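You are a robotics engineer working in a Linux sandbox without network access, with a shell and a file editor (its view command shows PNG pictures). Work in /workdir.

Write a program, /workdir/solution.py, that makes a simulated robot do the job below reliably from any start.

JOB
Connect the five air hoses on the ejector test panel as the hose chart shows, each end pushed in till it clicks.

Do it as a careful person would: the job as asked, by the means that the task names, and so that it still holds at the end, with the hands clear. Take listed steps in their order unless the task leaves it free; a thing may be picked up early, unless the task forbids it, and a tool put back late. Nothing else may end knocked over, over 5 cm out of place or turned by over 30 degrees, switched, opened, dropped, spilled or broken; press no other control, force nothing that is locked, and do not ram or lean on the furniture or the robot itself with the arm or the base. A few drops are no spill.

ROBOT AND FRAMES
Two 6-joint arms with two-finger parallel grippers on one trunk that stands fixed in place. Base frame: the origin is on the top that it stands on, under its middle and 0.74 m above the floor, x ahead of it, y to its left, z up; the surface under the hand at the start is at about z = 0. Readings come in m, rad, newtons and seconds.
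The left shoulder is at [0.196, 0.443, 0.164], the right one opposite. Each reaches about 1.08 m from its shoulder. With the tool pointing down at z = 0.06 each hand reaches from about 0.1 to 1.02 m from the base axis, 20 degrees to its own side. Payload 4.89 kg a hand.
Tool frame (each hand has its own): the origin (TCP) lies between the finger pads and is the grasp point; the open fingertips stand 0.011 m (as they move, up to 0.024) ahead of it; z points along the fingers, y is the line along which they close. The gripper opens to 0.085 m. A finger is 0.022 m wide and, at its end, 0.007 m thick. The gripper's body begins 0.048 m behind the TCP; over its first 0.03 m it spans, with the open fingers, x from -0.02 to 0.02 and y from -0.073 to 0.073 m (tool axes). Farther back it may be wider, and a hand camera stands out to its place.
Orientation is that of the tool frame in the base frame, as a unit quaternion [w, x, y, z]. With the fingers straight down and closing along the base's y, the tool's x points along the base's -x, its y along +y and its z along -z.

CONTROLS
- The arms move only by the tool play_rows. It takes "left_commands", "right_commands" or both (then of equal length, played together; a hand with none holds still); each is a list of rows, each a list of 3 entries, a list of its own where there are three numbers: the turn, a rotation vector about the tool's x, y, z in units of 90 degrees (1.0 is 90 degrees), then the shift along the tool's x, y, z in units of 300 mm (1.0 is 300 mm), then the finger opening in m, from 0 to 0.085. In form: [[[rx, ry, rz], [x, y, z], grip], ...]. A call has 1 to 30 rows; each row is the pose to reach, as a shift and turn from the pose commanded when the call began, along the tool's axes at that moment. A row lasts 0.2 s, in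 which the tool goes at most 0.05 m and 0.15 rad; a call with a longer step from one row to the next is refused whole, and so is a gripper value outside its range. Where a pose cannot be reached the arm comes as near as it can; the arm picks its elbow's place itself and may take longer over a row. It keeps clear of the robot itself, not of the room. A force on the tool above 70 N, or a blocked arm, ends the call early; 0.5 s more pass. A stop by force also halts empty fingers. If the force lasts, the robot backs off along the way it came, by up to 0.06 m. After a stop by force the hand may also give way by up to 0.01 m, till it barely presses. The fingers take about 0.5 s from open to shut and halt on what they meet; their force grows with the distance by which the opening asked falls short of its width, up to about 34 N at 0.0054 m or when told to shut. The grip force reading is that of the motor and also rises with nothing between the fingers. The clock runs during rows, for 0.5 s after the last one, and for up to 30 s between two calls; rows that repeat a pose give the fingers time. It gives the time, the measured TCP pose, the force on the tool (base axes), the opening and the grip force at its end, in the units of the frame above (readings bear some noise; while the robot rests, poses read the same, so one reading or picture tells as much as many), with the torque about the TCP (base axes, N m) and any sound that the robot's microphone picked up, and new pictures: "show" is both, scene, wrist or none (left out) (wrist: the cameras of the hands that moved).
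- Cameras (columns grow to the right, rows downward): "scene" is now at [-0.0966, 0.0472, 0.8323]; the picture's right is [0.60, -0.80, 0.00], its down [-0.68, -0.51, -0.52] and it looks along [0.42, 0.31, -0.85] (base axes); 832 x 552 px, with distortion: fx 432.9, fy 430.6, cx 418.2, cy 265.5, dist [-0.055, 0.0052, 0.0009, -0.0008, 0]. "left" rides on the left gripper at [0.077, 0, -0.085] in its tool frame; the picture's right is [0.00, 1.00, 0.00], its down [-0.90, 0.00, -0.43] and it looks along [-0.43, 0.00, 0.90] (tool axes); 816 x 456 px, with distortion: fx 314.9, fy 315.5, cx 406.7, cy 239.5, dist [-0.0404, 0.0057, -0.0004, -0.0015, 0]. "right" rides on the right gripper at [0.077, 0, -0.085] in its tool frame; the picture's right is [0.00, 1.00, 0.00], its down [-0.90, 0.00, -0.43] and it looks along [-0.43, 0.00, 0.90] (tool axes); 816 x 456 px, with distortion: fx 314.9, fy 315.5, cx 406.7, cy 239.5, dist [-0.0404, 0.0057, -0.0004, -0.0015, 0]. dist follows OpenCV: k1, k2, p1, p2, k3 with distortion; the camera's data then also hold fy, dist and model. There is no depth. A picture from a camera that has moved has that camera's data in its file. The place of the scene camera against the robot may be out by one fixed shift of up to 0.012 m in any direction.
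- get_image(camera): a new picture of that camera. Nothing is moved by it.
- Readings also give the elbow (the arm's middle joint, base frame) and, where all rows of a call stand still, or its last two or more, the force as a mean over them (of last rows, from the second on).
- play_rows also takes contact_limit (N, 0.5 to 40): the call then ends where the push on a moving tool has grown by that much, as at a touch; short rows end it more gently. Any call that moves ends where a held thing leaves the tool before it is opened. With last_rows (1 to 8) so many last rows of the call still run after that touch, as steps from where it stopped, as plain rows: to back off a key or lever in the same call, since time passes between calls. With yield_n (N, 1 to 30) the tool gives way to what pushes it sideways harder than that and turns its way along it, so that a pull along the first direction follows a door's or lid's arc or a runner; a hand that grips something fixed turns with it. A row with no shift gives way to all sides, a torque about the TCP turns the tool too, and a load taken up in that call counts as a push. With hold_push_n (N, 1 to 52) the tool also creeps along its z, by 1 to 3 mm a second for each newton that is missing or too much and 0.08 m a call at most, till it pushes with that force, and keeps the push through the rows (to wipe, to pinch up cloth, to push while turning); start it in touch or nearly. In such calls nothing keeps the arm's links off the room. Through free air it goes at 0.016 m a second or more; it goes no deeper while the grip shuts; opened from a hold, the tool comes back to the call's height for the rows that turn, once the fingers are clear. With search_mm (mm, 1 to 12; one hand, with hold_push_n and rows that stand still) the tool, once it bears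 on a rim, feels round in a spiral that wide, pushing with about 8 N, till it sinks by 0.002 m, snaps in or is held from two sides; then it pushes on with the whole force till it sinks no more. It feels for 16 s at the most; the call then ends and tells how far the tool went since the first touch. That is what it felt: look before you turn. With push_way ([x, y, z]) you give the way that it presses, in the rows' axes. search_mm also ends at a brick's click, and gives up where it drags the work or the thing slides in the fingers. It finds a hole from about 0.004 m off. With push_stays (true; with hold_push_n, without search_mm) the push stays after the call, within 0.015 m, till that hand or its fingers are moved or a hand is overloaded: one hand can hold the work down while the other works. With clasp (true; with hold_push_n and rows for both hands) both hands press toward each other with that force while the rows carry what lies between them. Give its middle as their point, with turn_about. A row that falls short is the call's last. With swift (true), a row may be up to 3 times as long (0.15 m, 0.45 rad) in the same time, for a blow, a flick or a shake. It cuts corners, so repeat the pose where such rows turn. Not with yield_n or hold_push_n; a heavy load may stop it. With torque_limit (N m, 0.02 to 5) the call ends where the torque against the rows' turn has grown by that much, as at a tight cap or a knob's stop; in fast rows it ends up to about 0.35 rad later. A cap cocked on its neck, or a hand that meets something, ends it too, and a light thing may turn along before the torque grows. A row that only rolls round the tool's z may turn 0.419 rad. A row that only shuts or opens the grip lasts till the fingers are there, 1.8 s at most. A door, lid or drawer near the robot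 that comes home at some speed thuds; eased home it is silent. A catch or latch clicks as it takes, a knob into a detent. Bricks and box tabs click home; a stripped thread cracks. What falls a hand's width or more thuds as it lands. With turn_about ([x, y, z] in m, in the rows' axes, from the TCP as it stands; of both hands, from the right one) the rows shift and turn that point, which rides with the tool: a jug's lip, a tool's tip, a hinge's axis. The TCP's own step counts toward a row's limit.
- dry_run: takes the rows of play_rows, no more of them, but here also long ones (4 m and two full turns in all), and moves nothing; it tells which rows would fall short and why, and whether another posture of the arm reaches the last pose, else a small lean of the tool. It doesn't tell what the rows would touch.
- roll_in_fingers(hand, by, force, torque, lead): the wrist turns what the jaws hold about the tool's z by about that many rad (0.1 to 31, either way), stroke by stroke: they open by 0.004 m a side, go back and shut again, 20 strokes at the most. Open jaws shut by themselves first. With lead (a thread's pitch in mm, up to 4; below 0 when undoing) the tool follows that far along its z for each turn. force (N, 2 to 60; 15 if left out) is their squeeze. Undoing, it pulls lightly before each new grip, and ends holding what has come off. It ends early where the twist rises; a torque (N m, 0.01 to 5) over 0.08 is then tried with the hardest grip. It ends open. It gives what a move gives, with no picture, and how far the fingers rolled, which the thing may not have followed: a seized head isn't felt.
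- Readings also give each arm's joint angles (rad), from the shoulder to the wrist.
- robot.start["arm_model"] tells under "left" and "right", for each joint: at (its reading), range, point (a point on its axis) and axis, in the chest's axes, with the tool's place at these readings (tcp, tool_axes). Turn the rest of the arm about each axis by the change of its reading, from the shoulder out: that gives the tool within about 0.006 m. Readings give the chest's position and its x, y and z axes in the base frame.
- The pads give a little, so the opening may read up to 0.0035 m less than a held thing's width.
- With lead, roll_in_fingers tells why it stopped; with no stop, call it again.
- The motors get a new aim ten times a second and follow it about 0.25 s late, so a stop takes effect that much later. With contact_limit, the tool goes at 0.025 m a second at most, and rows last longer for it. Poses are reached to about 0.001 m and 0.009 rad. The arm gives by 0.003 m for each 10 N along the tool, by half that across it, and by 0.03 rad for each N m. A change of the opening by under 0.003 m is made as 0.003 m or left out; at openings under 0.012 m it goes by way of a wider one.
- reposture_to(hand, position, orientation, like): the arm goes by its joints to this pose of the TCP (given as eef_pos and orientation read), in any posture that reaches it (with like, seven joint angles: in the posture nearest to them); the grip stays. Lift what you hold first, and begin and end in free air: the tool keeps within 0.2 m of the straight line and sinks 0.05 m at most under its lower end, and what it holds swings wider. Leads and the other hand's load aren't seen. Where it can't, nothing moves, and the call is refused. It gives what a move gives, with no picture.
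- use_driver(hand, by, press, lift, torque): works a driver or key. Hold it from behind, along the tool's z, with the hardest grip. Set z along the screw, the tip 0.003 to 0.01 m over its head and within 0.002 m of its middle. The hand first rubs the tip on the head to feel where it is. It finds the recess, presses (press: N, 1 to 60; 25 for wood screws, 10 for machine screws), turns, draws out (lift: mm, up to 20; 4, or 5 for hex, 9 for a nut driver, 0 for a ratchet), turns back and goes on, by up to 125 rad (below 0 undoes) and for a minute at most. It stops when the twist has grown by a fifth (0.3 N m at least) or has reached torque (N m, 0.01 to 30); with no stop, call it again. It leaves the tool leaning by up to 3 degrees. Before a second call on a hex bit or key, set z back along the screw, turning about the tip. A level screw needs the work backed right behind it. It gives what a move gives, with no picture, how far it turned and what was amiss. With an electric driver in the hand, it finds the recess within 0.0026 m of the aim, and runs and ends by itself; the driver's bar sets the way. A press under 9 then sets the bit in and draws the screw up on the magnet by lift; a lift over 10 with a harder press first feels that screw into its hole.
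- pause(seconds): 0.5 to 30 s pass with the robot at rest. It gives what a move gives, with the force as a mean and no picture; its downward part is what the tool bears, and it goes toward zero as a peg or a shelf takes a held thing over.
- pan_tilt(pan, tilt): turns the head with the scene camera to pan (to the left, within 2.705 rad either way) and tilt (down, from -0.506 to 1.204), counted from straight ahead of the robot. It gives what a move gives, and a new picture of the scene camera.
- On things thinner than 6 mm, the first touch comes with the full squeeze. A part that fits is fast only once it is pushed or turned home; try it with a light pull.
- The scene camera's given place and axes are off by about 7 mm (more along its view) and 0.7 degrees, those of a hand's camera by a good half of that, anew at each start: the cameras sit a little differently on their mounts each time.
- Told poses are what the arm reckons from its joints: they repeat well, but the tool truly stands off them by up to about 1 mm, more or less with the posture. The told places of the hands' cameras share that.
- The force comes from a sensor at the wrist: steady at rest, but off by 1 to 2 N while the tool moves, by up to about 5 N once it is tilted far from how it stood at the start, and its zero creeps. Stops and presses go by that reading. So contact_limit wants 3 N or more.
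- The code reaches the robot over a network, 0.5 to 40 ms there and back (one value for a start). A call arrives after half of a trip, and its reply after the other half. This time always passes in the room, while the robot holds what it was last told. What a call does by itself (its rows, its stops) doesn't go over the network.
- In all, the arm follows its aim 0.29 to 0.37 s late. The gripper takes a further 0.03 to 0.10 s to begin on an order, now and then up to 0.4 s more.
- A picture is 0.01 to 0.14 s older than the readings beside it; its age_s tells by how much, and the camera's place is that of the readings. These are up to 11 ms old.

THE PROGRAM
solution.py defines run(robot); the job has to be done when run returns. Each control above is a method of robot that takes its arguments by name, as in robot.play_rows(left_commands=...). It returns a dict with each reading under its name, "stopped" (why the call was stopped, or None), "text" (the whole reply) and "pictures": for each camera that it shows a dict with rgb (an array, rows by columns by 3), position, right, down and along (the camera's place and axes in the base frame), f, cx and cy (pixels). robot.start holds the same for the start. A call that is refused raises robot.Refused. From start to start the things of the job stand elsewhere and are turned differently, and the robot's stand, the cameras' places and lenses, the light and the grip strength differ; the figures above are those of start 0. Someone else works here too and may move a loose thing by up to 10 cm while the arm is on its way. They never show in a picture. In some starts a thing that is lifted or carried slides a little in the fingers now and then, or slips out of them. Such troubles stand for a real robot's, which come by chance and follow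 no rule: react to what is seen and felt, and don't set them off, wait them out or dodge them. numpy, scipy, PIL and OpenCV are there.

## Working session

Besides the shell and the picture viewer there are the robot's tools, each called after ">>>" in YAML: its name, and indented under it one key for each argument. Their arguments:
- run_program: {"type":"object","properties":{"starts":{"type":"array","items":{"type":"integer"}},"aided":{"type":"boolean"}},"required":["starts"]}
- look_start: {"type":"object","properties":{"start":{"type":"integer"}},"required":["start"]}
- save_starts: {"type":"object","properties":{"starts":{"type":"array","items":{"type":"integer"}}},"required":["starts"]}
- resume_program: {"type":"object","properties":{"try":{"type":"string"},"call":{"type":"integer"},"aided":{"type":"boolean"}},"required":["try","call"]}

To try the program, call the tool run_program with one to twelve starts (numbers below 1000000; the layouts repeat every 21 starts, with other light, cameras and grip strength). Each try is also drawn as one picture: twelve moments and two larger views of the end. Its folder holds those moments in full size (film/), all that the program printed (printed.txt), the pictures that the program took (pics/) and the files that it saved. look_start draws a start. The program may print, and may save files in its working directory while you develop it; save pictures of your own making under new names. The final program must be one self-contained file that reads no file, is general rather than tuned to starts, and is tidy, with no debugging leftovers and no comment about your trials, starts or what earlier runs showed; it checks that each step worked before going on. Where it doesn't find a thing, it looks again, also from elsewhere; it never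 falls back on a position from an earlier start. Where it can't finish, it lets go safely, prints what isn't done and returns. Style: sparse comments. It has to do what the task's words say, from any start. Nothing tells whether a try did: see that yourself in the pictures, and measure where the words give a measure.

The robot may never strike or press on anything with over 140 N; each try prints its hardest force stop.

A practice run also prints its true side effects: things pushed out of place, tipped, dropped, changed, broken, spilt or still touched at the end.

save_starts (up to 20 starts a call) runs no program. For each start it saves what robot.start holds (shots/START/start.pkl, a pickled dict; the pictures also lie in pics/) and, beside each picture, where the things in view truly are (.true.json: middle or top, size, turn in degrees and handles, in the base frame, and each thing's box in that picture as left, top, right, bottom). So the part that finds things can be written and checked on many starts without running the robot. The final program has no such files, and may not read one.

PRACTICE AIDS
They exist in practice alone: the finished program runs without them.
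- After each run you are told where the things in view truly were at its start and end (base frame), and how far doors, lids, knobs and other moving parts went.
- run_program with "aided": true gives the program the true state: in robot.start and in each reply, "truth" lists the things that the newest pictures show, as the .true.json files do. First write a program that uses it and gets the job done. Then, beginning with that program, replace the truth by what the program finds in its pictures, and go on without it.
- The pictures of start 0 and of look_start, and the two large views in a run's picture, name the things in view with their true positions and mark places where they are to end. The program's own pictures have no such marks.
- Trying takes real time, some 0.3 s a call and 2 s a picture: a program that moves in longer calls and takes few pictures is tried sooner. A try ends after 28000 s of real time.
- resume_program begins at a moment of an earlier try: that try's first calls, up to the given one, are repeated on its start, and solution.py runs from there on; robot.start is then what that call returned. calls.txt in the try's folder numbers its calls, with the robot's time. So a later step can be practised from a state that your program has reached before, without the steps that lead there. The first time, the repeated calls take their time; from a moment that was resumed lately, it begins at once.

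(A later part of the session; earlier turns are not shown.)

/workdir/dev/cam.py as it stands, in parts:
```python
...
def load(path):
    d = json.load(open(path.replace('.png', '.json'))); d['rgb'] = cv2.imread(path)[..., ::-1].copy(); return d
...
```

>>> run_program:
  starts: [12,13,14,15,16,17,18,19,20]
  aided: true

```text
start 12: the program ran to its end; ended at 33 s after 18 calls; force stops 0; side effects: none; picture: runs/012_start12/film.png
truly, at the start (base frame, m): black hose middle [0.292, 0.742, 0.004]; black hose end middle [0.157, 0.744, 0.007], turned -90.0 degrees; black hose end middle [0.426, 0.745, 0.007], turned -90.0 degrees; blue hose middle [0.233, 0.633, 0.005]; blue hose end middle [0.1, 0.621, 0.007], turned -81.0 degrees; blue hose end middle [0.368, 0.639, 0.007], turned -89.0 degrees; yellow hose middle [0.33, 0.658, 0.004]; yellow hose end middle [0.196, 0.657, 0.006], turned -89.0 degrees; yellow hose end middle [0.464, 0.666, 0.006], turned -87.0 degrees; blue hose middle [0.401, 0.124, 0.004]; blue hose end middle [0.268, 0.105, 0.006], turned -81.0 degrees; blue hose end middle [0.533, 0.149, 0.006], turned -81.0 degrees; yellow hose middle [0.306, 0.18, 0.004]; yellow hose end middle [0.175, 0.21, 0.007], turned -102.0 degrees; yellow hose end middle [0.438, 0.155, 0.007], turned -102.0 degrees; yellow cloth middle [0.344, -0.187, 0.021], its own corners [[0.382, -0.146, 0.055], [0.292, -0.112, 0.03], [0.294, -0.246, 0.005], [0.382, -0.28, 0.014]], 29% lying open
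truly, at the end (base frame, m): black hose middle [0.292, 0.742, 0.004]; black hose end middle [0.157, 0.744, 0.007], turned -90.0 degrees; black hose end middle [0.426, 0.745, 0.007], turned -90.0 degrees; blue hose middle [0.233, 0.633, 0.005]; blue hose end middle [0.1, 0.621, 0.007], turned -81.0 degrees; blue hose end middle [0.368, 0.639, 0.007], turned -89.0 degrees; yellow hose middle [0.33, 0.658, 0.004]; yellow hose end middle [0.196, 0.657, 0.006], turned -89.0 degrees; yellow hose end middle [0.464, 0.666, 0.006], turned -87.0 degrees; blue hose middle [0.401, 0.124, 0.004]; blue hose end middle [0.268, 0.105, 0.006], turned -81.0 degrees; blue hose end middle [0.533, 0.149, 0.006], turned -81.0 degrees; yellow hose middle [0.306, 0.18, 0.004]; yellow hose end middle [0.175, 0.21, 0.007], turned -102.0 degrees; yellow hose end middle [0.438, 0.155, 0.007], turned -102.0 degrees; yellow cloth middle [0.344, -0.187, 0.021], its own corners [[0.382, -0.146, 0.055], [0.292, -0.112, 0.03], [0.294, -0.246, 0.005], [0.382, -0.28, 0.014]], 29% lying open
True
[0.369 0.402 0.   ] 2.7755575615628914e-16
0 True [-0.602 -0.197  2.122  1.627  1.702 -1.395]
1 True [ 0.045  0.12   1.979  1.45   1.988 -1.532]
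2 True [-0.394 -0.094  2.248  1.71   1.614 -0.094]
3 True [-0.089 -0.37   2.246  1.74   1.527  1.19 ]
RESULT [-0.0017  0.0005 -0.0037 -0.0014  0.0027 -0.0047] [3.699e-01 4.013e-01 3.000e-04] -0.001
r True [ 0.089 -0.356  2.257  1.944  1.129  1.669]
chart True [-0.367 -0.44   2.208  2.107  1.443 -0.34 ]
l True [-0.661 -0.374  2.405  2.402  2.007 -2.311]
GRIP 21.4 0.0

start 13: the program ran to its end; ended at 33 s after 18 calls; force stops 0; side effects: none; picture: runs/012_start13/film.png
truly, at the start (base frame, m): black hose middle [0.282, 0.698, 0.004]; black hose end middle [0.147, 0.696, 0.007], turned -88.0 degrees; black hose end middle [0.416, 0.705, 0.007], turned -88.0 degrees; blue hose middle [0.364, 0.61, 0.004]; blue hose end middle [0.232, 0.637, 0.006], turned -100.0 degrees; blue hose end middle [0.496, 0.59, 0.006], turned -100.0 degrees; yellow hose middle [0.425, 0.686, 0.004]; yellow hose end middle [0.298, 0.643, 0.007], turned -70.0 degrees; yellow hose end middle [0.551, 0.734, 0.007], turned -70.0 degrees; blue hose middle [0.444, 0.139, 0.004]; blue hose end middle [0.31, 0.13, 0.007], turned -87.0 degrees; blue hose end middle [0.576, 0.164, 0.007], turned -78.0 degrees; yellow hose middle [0.386, 0.142, 0.007]; yellow hose end middle [0.253, 0.158, 0.006], turned -94.0 degrees; yellow hose end middle [0.519, 0.125, 0.007], turned -100.0 degrees; yellow cloth middle [0.344, -0.187, 0.021], its own corners [[0.382, -0.146, 0.055], [0.292, -0.112, 0.03], [0.294, -0.246, 0.005], [0.382, -0.28, 0.014]], 29% lying open
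truly, at the end (base frame, m): black hose middle [0.282, 0.698, 0.004]; black hose end middle [0.147, 0.696, 0.007], turned -88.0 degrees; black hose end middle [0.416, 0.705, 0.007], turned -88.0 degrees; blue hose middle [0.364, 0.61, 0.004]; blue hose end middle [0.232, 0.637, 0.006], turned -100.0 degrees; yellow hose middle [0.425, 0.686, 0.004]; yellow hose end middle [0.298, 0.643, 0.007], turned -70.0 degrees; yellow hose end middle [0.551, 0.734, 0.007], turned -70.0 degrees; blue hose middle [0.444, 0.139, 0.004]; blue hose end middle [0.31, 0.13, 0.007], turned -87.0 degrees; blue hose end middle [0.576, 0.164, 0.007], turned -78.0 degrees; yellow hose middle [0.386, 0.142, 0.007]; yellow hose end middle [0.253, 0.158, 0.006], turned -94.0 degrees; yellow hose end middle [0.519, 0.125, 0.007], turned -100.0 degrees; yellow cloth middle [0.344, -0.187, 0.021], its own corners [[0.382, -0.146, 0.055], [0.292, -0.112, 0.03], [0.294, -0.246, 0.005], [0.382, -0.28, 0.014]], 29% lying open; hose chart middle [0.644, 0.395, 0.133], turned -90.0 degrees
True
[0.366 0.396 0.   ] 2.7755575615628914e-16
0 True [-0.593 -0.209  2.133  1.623  1.7   -1.382]
1 True [ 0.059  0.12   1.979  1.443  1.984 -1.517]
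2 True [-0.382 -0.096  2.251  1.705  1.609 -0.084]
3 True [-0.07  -0.368  2.244  1.74   1.525  1.213]
RESULT [ 0.0052  0.0032  0.0003 -0.0068  0.0038  0.0011] [ 0.3708  0.4017 -0.0008] -0.0006
r True [ 0.086 -0.353  2.26   1.948  1.129  1.667]
chart True [-0.368 -0.435  2.21   2.112  1.438 -0.347]
l True [-0.66  -0.368  2.403  2.403  2.011 -2.314]
GRIP 31.0 0.0

start 14: the program ran to its end; ended at 35 s after 18 calls; force stops 0; side effects: none; picture: runs/012_start14/film.png
truly, at the start (base frame, m): black hose middle [0.378, 0.789, 0.004]; black hose end middle [0.247, 0.815, 0.007], turned -100.0 degrees; black hose end middle [0.511, 0.768, 0.007], turned -100.0 degrees; blue hose middle [0.293, 0.678, 0.004]; blue hose end middle [0.159, 0.67, 0.006], turned -85.0 degrees; blue hose end middle [0.427, 0.693, 0.006], turned -85.0 degrees; yellow hose middle [0.291, 0.744, 0.004]; yellow hose end middle [0.157, 0.745, 0.007], turned -89.0 degrees; yellow hose end middle [0.425, 0.748, 0.007], turned -89.0 degrees; blue hose middle [0.298, 0.136, 0.004]; blue hose end middle [0.164, 0.144, 0.006], turned -92.0 degrees; blue hose end middle [0.432, 0.134, 0.006], turned -92.0 degrees; yellow hose middle [0.359, 0.227, 0.004]; yellow hose end middle [0.226, 0.207, 0.007], turned -80.0 degrees; yellow hose end middle [0.49, 0.253, 0.007], turned -80.0 degrees; yellow cloth middle [0.344, -0.137, 0.021], its own corners [[0.382, -0.096, 0.055], [0.292, -0.062, 0.03], [0.294, -0.196, 0.005], [0.382, -0.23, 0.014]], 29% lying open
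truly, at the end (base frame, m): black hose middle [0.378, 0.789, 0.004]; black hose end middle [0.247, 0.815, 0.007], turned -100.0 degrees; black hose end middle [0.511, 0.768, 0.007], turned -100.0 degrees; blue hose middle [0.293, 0.678, 0.004]; blue hose end middle [0.159, 0.67, 0.006], turned -85.0 degrees; blue hose end middle [0.427, 0.693, 0.006], turned -85.0 degrees; yellow hose middle [0.291, 0.744, 0.004]; yellow hose end middle [0.157, 0.745, 0.007], turned -89.0 degrees; yellow hose end middle [0.425, 0.748, 0.007], turned -89.0 degrees; blue hose middle [0.298, 0.136, 0.004]; blue hose end middle [0.164, 0.144, 0.006], turned -92.0 degrees; blue hose end middle [0.432, 0.134, 0.006], turned -92.0 degrees; yellow hose middle [0.359, 0.227, 0.004]; yellow hose end middle [0.226, 0.207, 0.007], turned -80.0 degrees; yellow hose end middle [0.49, 0.253, 0.007], turned -80.0 degrees; hose chart middle [0.645, 0.47, 0.133], turned -90.0 degrees
True
[0.373 0.452 0.   ] 0.012500000000000289
0 True [-0.702 -0.15   2.089  1.658  1.73  -1.491]
1 True [-0.066  0.101  2.011  1.499  2.049 -1.627]
2 True [-0.506 -0.07   2.229  1.724  1.662 -0.199]
3 True [-0.237 -0.384  2.251  1.724  1.552  1.045]
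RESULT [-0.0006 -0.0002  0.0004  0.0095  0.0075  0.004 ] [0.3695 0.4525 0.0006] 0.0045
r True [-0.075 -0.426  2.276  1.817  1.129  1.489]
chart True [-0.518 -0.438  2.203  2.08   1.395 -0.492]
l True [-0.796 -0.314  2.384  2.492  1.957 -2.45 ]
GRIP 30.6 0.0

start 15: the program ran to its end; ended at 31 s after 18 calls; force stops 0; side effects: none; picture: runs/012_start15/film.png
truly, at the start (base frame, m): black hose middle [0.22, 0.78, 0.004]; black hose end middle [0.352, 0.805, 0.007], turned -79.0 degrees; blue hose middle [0.226, 0.697, 0.004]; blue hose end middle [0.36, 0.691, 0.006], turned -94.0 degrees; yellow hose middle [0.313, 0.77, 0.007]; yellow hose end middle [0.198, 0.839, 0.007], turned -116.0 degrees; yellow hose end middle [0.426, 0.696, 0.007], turned -125.0 degrees; blue hose middle [0.205, 0.162, 0.004]; blue hose end middle [0.079, 0.208, 0.006], turned -109.0 degrees; blue hose end middle [0.334, 0.122, 0.006], turned -109.0 degrees; yellow hose middle [0.268, 0.204, 0.004]; yellow hose end middle [0.134, 0.205, 0.007], turned -89.0 degrees; yellow hose end middle [0.403, 0.208, 0.007], turned -89.0 degrees; hose chart middle [0.592, 0.452, 0.133], turned -90.0 degrees; yellow cloth middle [0.294, -0.137, 0.021], its own corners [[0.333, -0.096, 0.055], [0.243, -0.061, 0.03], [0.244, -0.195, 0.005], [0.332, -0.23, 0.014]], 29% lying open; laundry tray middle [0.226, -0.205, 0.015], turned -90.0 degrees
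truly, at the end (base frame, m): black hose middle [0.22, 0.78, 0.004]; black hose end middle [0.087, 0.769, 0.006], turned -86.0 degrees; black hose end middle [0.352, 0.805, 0.007], turned -79.0 degrees; blue hose middle [0.226, 0.697, 0.004]; blue hose end middle [0.092, 0.709, 0.006], turned -94.0 degrees; blue hose end middle [0.36, 0.691, 0.006], turned -94.0 degrees; yellow hose middle [0.313, 0.77, 0.007]; yellow hose end middle [0.198, 0.839, 0.007], turned -116.0 degrees; yellow hose end middle [0.426, 0.696, 0.007], turned -125.0 degrees; blue hose middle [0.205, 0.162, 0.004]; blue hose end middle [0.079, 0.208, 0.006], turned -109.0 degrees; blue hose end middle [0.334, 0.122, 0.006], turned -109.0 degrees; yellow hose middle [0.268, 0.204, 0.004]; yellow hose end middle [0.134, 0.205, 0.007], turned -89.0 degrees; yellow hose end middle [0.403, 0.208, 0.007], turned -89.0 degrees; hose chart middle [0.592, 0.452, 0.133], turned -90.0 degrees
True
[0.321 0.453 0.   ] 2.7755575615628914e-16
0 True [-0.792 -0.271  2.185  1.641  1.756 -1.58 ]
1 True [-0.07  -0.021  2.143  1.513  2.059 -1.634]
2 True [-0.579 -0.209  2.344  1.707  1.696 -0.262]
3 True [-0.293 -0.567  2.342  1.634  1.557  0.988]
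RESULT [ 0.0001 -0.0007  0.0003  0.0025  0.0021  0.0013] [ 0.3189  0.4538 -0.0006] 0.0023
r True [-0.099 -0.593  2.351  1.709  1.127  1.461]
chart True [-0.621 -0.607  2.278  1.97   1.37  -0.586]
l True [-0.934 -0.459  2.475  2.485  1.897 -2.587]
GRIP 27.2 0.0

start 16: the program ran to its end; ended at 33 s after 18 calls; force stops 0; side effects: none; picture: runs/012_start16/film.png
truly, at the start (base frame, m): black hose middle [0.468, 0.693, 0.004]; black hose end middle [0.334, 0.688, 0.007], turned -88.0 degrees; black hose end middle [0.601, 0.712, 0.007], turned -81.0 degrees; blue hose middle [0.27, 0.645, 0.004]; blue hose end middle [0.142, 0.684, 0.007], turned -104.0 degrees; blue hose end middle [0.4, 0.609, 0.007], turned -109.0 degrees; yellow hose middle [0.398, 0.707, 0.004]; yellow hose end middle [0.265, 0.691, 0.006], turned -84.0 degrees; yellow hose end middle [0.529, 0.736, 0.006], turned -77.0 degrees; blue hose middle [0.325, 0.101, 0.004]; blue hose end middle [0.196, 0.065, 0.006], turned -73.0 degrees; blue hose end middle [0.453, 0.144, 0.006], turned -73.0 degrees; yellow hose middle [0.378, 0.187, 0.004]; yellow hose end middle [0.248, 0.155, 0.007], turned -75.0 degrees; yellow hose end middle [0.507, 0.225, 0.007], turned -75.0 degrees; yellow cloth middle [0.344, -0.187, 0.021], its own corners [[0.382, -0.146, 0.055], [0.292, -0.112, 0.03], [0.294, -0.246, 0.005], [0.382, -0.28, 0.014]], 29% lying open
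truly, at the end (base frame, m): black hose middle [0.468, 0.693, 0.004]; black hose end middle [0.334, 0.688, 0.007], turned -88.0 degrees; black hose end middle [0.601, 0.712, 0.007], turned -81.0 degrees; blue hose middle [0.27, 0.645, 0.004]; blue hose end middle [0.142, 0.684, 0.007], turned -104.0 degrees; blue hose end middle [0.4, 0.609, 0.007], turned -109.0 degrees; yellow hose middle [0.398, 0.707, 0.004]; yellow hose end middle [0.265, 0.691, 0.006], turned -84.0 degrees; yellow hose end middle [0.529, 0.736, 0.006], turned -77.0 degrees; blue hose middle [0.325, 0.101, 0.004]; blue hose end middle [0.196, 0.065, 0.006], turned -73.0 degrees; blue hose end middle [0.453, 0.144, 0.006], turned -73.0 degrees; yellow hose middle [0.378, 0.187, 0.004]; yellow hose end middle [0.248, 0.155, 0.007], turned -75.0 degrees; yellow hose end middle [0.507, 0.225, 0.007], turned -75.0 degrees; yellow cloth middle [0.344, -0.187, 0.021], its own corners [[0.382, -0.146, 0.055], [0.292, -0.112, 0.03], [0.294, -0.246, 0.005], [0.382, -0.28, 0.014]], 29% lying open
True
[0.374 0.406 0.   ] 2.7755575615628914e-16
0 True [-0.602 -0.176  2.107  1.627  1.705 -1.389]
1 True [ 0.037  0.133  1.967  1.45   1.993 -1.536]
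2 True [-0.4   -0.08   2.236  1.714  1.618 -0.103]
3 True [-0.096 -0.354  2.236  1.745  1.534  1.19 ]
RESULT [-0.0017 -0.0022  0.0025  0.004  -0.0017 -0.0032] [ 0.3695  0.403  -0.0007] -0.0028
r True [ 0.082 -0.361  2.264  1.943  1.126  1.663]
chart True [-0.372 -0.436  2.208  2.105  1.44  -0.349]
l True [-0.668 -0.374  2.412  2.417  2.004 -2.321]
GRIP 29.4 0.0

start 17: the program ran to its end; ended at 31 s after 18 calls; force stops 0; side effects: none; picture: runs/012_start17/film.png
truly, at the start (base frame, m): black hose middle [0.384, 0.683, 0.004]; black hose end middle [0.25, 0.697, 0.007], turned -95.0 degrees; black hose end middle [0.518, 0.676, 0.007], turned -94.0 degrees; blue hose middle [0.318, 0.552, 0.004]; blue hose end middle [0.184, 0.56, 0.006], turned -92.0 degrees; blue hose end middle [0.453, 0.55, 0.006], turned -92.0 degrees; yellow hose middle [0.32, 0.657, 0.004]; yellow hose end middle [0.189, 0.683, 0.007], turned -100.0 degrees; yellow hose end middle [0.453, 0.637, 0.007], turned -100.0 degrees; blue hose middle [0.355, 0.039, 0.004]; blue hose end middle [0.222, 0.02, 0.006], turned -81.0 degrees; blue hose end middle [0.487, 0.064, 0.006], turned -81.0 degrees; yellow hose middle [0.351, 0.146, 0.004]; yellow hose end middle [0.219, 0.12, 0.007], turned -78.0 degrees; yellow hose end middle [0.482, 0.176, 0.007], turned -78.0 degrees; yellow cloth middle [0.344, -0.237, 0.021], its own corners [[0.382, -0.196, 0.055], [0.292, -0.162, 0.03], [0.294, -0.296, 0.005], [0.382, -0.33, 0.014]], 29% lying open
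truly, at the end (base frame, m): black hose middle [0.384, 0.683, 0.004]; black hose end middle [0.25, 0.697, 0.007], turned -95.0 degrees; black hose end middle [0.518, 0.676, 0.007], turned -94.0 degrees; blue hose middle [0.318, 0.552, 0.004]; blue hose end middle [0.184, 0.56, 0.006], turned -92.0 degrees; blue hose end middle [0.453, 0.55, 0.006], turned -92.0 degrees; yellow hose middle [0.32, 0.657, 0.004]; yellow hose end middle [0.189, 0.683, 0.007], turned -100.0 degrees; yellow hose end middle [0.453, 0.637, 0.007], turned -100.0 degrees; blue hose middle [0.355, 0.039, 0.004]; blue hose end middle [0.222, 0.02, 0.006], turned -81.0 degrees; blue hose end middle [0.487, 0.064, 0.006], turned -81.0 degrees; yellow hose middle [0.351, 0.146, 0.004]; yellow hose end middle [0.219, 0.12, 0.007], turned -78.0 degrees; yellow hose end middle [0.482, 0.176, 0.007], turned -78.0 degrees; yellow cloth middle [0.344, -0.237, 0.021], its own corners [[0.382, -0.196, 0.055], [0.292, -0.162, 0.03], [0.294, -0.296, 0.005], [0.382, -0.33, 0.014]], 29% lying open
True
[0.366 0.351 0.   ] 2.7755575615628914e-16
0 True [-0.492 -0.234  2.147  1.602  1.667 -1.285]
1 True [ 0.152  0.157  1.927  1.403  1.923 -1.442]
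2 True [-0.269 -0.096  2.25   1.703  1.562  0.019]
3 True [ 0.068 -0.318  2.217  1.773  1.51   1.347]
RESULT [ 0.0004  0.0008 -0.0033 -0.0091  0.005   0.0006] [ 3.695e-01  3.519e-01 -1.000e-04] 0.0013
r True [ 0.23  -0.267  2.218  2.056  1.138  1.824]
chart True [-0.209 -0.415  2.201  2.138  1.497 -0.194]
l True [-0.518 -0.417  2.414  2.302  2.058 -2.162]
GRIP 26.5 0.0

start 18: the program ran to its end; ended at 33 s after 18 calls; force stops 0; side effects: none; picture: runs/012_start18/film.png
truly, at the start (base frame, m): black hose middle [0.453, 0.71, 0.004]; black hose end middle [0.319, 0.721, 0.007], turned -93.0 degrees; black hose end middle [0.587, 0.705, 0.007], turned -93.0 degrees; blue hose middle [0.292, 0.641, 0.008]; blue hose end middle [0.163, 0.681, 0.006], turned -105.0 degrees; blue hose end middle [0.422, 0.607, 0.006], turned -106.0 degrees; yellow hose middle [0.301, 0.621, 0.004]; yellow hose end middle [0.175, 0.574, 0.007], turned -71.0 degrees; yellow hose end middle [0.42, 0.682, 0.007], turned -62.0 degrees; blue hose middle [0.29, 0.169, 0.004]; blue hose end middle [0.158, 0.143, 0.006], turned -79.0 degrees; blue hose end middle [0.42, 0.203, 0.006], turned -77.0 degrees; yellow hose middle [0.391, 0.151, 0.006]; yellow hose end middle [0.26, 0.184, 0.007], turned -103.0 degrees; yellow hose end middle [0.522, 0.124, 0.006], turned -102.0 degrees; yellow cloth middle [0.344, -0.187, 0.021], its own corners [[0.382, -0.146, 0.055], [0.292, -0.112, 0.03], [0.294, -0.246, 0.005], [0.382, -0.28, 0.014]], 29% lying open
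truly, at the end (base frame, m): black hose middle [0.453, 0.71, 0.004]; black hose end middle [0.319, 0.721, 0.007], turned -93.0 degrees; black hose end middle [0.587, 0.705, 0.007], turned -93.0 degrees; blue hose middle [0.292, 0.641, 0.008]; blue hose end middle [0.163, 0.681, 0.006], turned -105.0 degrees; blue hose end middle [0.422, 0.607, 0.006], turned -106.0 degrees; yellow hose middle [0.301, 0.621, 0.004]; yellow hose end middle [0.175, 0.574, 0.007], turned -71.0 degrees; yellow hose end middle [0.42, 0.682, 0.007], turned -62.0 degrees; blue hose middle [0.29, 0.169, 0.004]; blue hose end middle [0.158, 0.143, 0.006], turned -79.0 degrees; blue hose end middle [0.42, 0.203, 0.006], turned -77.0 degrees; yellow hose middle [0.391, 0.151, 0.006]; yellow hose end middle [0.26, 0.184, 0.007], turned -103.0 degrees; yellow hose end middle [0.522, 0.124, 0.006], turned -102.0 degrees; yellow cloth middle [0.344, -0.187, 0.021], its own corners [[0.382, -0.146, 0.055], [0.292, -0.112, 0.03], [0.294, -0.246, 0.005], [0.382, -0.28, 0.014]], 29% lying open
True
[0.368 0.401 0.   ] 2.7755575615628914e-16
0 True [-0.602 -0.197  2.122  1.625  1.702 -1.391]
1 True [ 0.049  0.122  1.979  1.449  1.993 -1.525]
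2 True [-0.391 -0.094  2.248  1.71   1.616 -0.091]
3 True [-0.082 -0.367  2.246  1.744  1.531  1.201]
RESULT [ 0.0025  0.0011 -0.0034 -0.0022  0.0008 -0.0018] [3.696e-01 4.035e-01 1.000e-04] 0.0016
r True [ 0.084 -0.356  2.258  1.941  1.131  1.663]
chart True [-0.374 -0.44   2.208  2.105  1.442 -0.353]
l True [-0.668 -0.375  2.407  2.405  2.005 -2.321]
GRIP 34.3 0.0

start 19: the program ran to its end; ended at 32 s after 18 calls; force stops 0; side effects: none; picture: runs/012_start19/film.png
truly, at the start (base frame, m): black hose middle [0.312, 0.604, 0.007]; black hose end middle [0.188, 0.553, 0.007], turned 109.0 degrees; black hose end middle [0.438, 0.65, 0.006], turned 112.0 degrees; blue hose middle [0.301, 0.569, 0.004]; blue hose end middle [0.174, 0.612, 0.006], turned -107.0 degrees; blue hose end middle [0.431, 0.534, 0.006], turned -106.0 degrees; yellow hose middle [0.355, 0.66, 0.004]; yellow hose end middle [0.22, 0.663, 0.006], turned -90.0 degrees; yellow hose end middle [0.489, 0.661, 0.006], turned -92.0 degrees; blue hose middle [0.303, 0.103, 0.007]; blue hose end middle [0.197, 0.184, 0.006], turned -128.0 degrees; blue hose end middle [0.421, 0.039, 0.006], turned -118.0 degrees; yellow hose middle [0.281, 0.1, 0.004]; yellow hose end middle [0.152, 0.062, 0.007], turned -73.0 degrees; yellow hose end middle [0.407, 0.145, 0.007], turned -71.0 degrees; yellow cloth middle [0.344, -0.237, 0.021], its own corners [[0.382, -0.196, 0.055], [0.292, -0.162, 0.03], [0.294, -0.296, 0.005], [0.382, -0.33, 0.014]], 29% lying open
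truly, at the end (base frame, m): black hose middle [0.312, 0.604, 0.007]; black hose end middle [0.188, 0.553, 0.007], turned 109.0 degrees; black hose end middle [0.438, 0.65, 0.006], turned 112.0 degrees; blue hose middle [0.301, 0.569, 0.004]; blue hose end middle [0.174, 0.612, 0.006], turned -107.0 degrees; blue hose end middle [0.431, 0.534, 0.006], turned -106.0 degrees; yellow hose middle [0.355, 0.66, 0.004]; yellow hose end middle [0.22, 0.663, 0.006], turned -90.0 degrees; yellow hose end middle [0.489, 0.661, 0.006], turned -92.0 degrees; blue hose middle [0.303, 0.103, 0.007]; blue hose end middle [0.197, 0.184, 0.006], turned -128.0 degrees; blue hose end middle [0.421, 0.039, 0.006], turned -118.0 degrees; yellow hose middle [0.281, 0.1, 0.004]; yellow hose end middle [0.152, 0.062, 0.007], turned -73.0 degrees; yellow hose end middle [0.407, 0.145, 0.007], turned -71.0 degrees; yellow cloth middle [0.344, -0.237, 0.021], its own corners [[0.382, -0.196, 0.055], [0.292, -0.162, 0.03], [0.294, -0.296, 0.005], [0.382, -0.33, 0.014]], 29% lying open
True
[0.367 0.354 0.   ] 2.7755575615628914e-16
0 True [-0.492 -0.227  2.142  1.599  1.672 -1.286]
1 True [ 0.148  0.159  1.927  1.401  1.927 -1.443]
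2 True [-0.274 -0.098  2.25   1.703  1.564  0.012]
3 True [ 0.061 -0.319  2.215  1.768  1.51   1.34 ]
RESULT [-0.0035  0.0018  0.0042 -0.0021  0.0039 -0.0032] [ 3.690e-01  3.516e-01 -1.000e-04] -0.0014
r True [ 0.234 -0.271  2.224  2.059  1.138  1.829]
chart True [-0.209 -0.417  2.203  2.135  1.496 -0.192]
l True [-0.52  -0.419  2.414  2.299  2.053 -2.166]
GRIP 28.1 0.0

start 20: the program ran to its end; ended at 33 s after 18 calls; force stops 0; side effects: none; picture: runs/012_start20/film.png
truly, at the start (base frame, m): black hose middle [0.4, 0.782, 0.004]; black hose end middle [0.267, 0.799, 0.007], turned -96.0 degrees; black hose end middle [0.534, 0.771, 0.007], turned -96.0 degrees; blue hose middle [0.26, 0.657, 0.007]; blue hose end middle [0.131, 0.692, 0.006], turned -104.0 degrees; blue hose end middle [0.39, 0.621, 0.012], turned -107.0 degrees; yellow hose middle [0.361, 0.713, 0.004]; yellow hose end middle [0.23, 0.744, 0.006], turned -100.0 degrees; yellow hose end middle [0.491, 0.68, 0.006], turned -107.0 degrees; blue hose middle [0.361, 0.138, 0.004]; blue hose end middle [0.229, 0.162, 0.006], turned -99.0 degrees; blue hose end middle [0.494, 0.12, 0.006], turned -99.0 degrees; yellow hose middle [0.306, 0.231, 0.004]; yellow hose end middle [0.173, 0.213, 0.007], turned -81.0 degrees; yellow hose end middle [0.438, 0.254, 0.007], turned -81.0 degrees; yellow cloth middle [0.294, -0.137, 0.021], its own corners [[0.333, -0.096, 0.055], [0.243, -0.061, 0.03], [0.244, -0.195, 0.005], [0.333, -0.23, 0.014]], 29% lying open
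truly, at the end (base frame, m): black hose middle [0.4, 0.782, 0.004]; black hose end middle [0.267, 0.799, 0.007], turned -96.0 degrees; black hose end middle [0.534, 0.771, 0.007], turned -96.0 degrees; blue hose middle [0.26, 0.657, 0.007]; blue hose end middle [0.131, 0.692, 0.006], turned -104.0 degrees; blue hose end middle [0.39, 0.621, 0.012], turned -107.0 degrees; yellow hose middle [0.361, 0.713, 0.004]; yellow hose end middle [0.23, 0.744, 0.006], turned -100.0 degrees; yellow hose end middle [0.491, 0.68, 0.006], turned -107.0 degrees; blue hose middle [0.361, 0.138, 0.004]; blue hose end middle [0.229, 0.162, 0.006], turned -99.0 degrees; blue hose end middle [0.494, 0.12, 0.006], turned -99.0 degrees; yellow hose middle [0.306, 0.231, 0.004]; yellow hose end middle [0.173, 0.213, 0.007], turned -81.0 degrees; yellow hose end middle [0.438, 0.254, 0.007], turned -81.0 degrees; hose chart middle [0.597, 0.435, 0.133], turned -90.0 degrees
True
[0.321 0.452 0.   ] 2.7755575615628914e-16
0 True [-0.794 -0.274  2.187  1.641  1.754 -1.574]
1 True [-0.072 -0.026  2.145  1.515  2.058 -1.639]
2 True [-0.585 -0.213  2.347  1.709  1.693 -0.265]
3 True [-0.284 -0.562  2.34   1.637  1.562  1.   ]
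RESULT [ 0.0015 -0.0013 -0.0012 -0.0045  0.001  -0.003 ] [ 3.202e-01  4.530e-01 -2.000e-04] 0.0005
r True [-0.099 -0.59   2.351  1.716  1.126  1.461]
chart True [-0.621 -0.604  2.276  1.97   1.363 -0.588]
l True [-0.929 -0.457  2.473  2.484  1.899 -2.58 ]
GRIP 24.2 0.0
```

```bash
cd /workdir
python3 - <<'E'
import pickle,glob,cv2,numpy as np
for name in ['chart','l','r']:
    ims=[]
    for k in range(21):
        f=glob.glob(f'runs/01[012]_start{k}/v_{name}.pkl')[0]
        im=pickle.load(open(f,'rb'))[0]['rgb'][:,:,::-1].copy()
        im=cv2.resize(im,None,fx=0.5,fy=0.5,interpolation=cv2.INTER_AREA)
        cv2.putText(im,str(k),(5,20),0,0.6,(0,0,255),2)
        ims.append(im)
    while len(ims)%4: ims.append(ims[0]*0)
    cv2.imwrite(f'dev/m_{name}.png',np.vstack([np.hstack(ims[i:i+4]) for i in range(0,len(ims),4)]))
E
```

```text
(no output)
```

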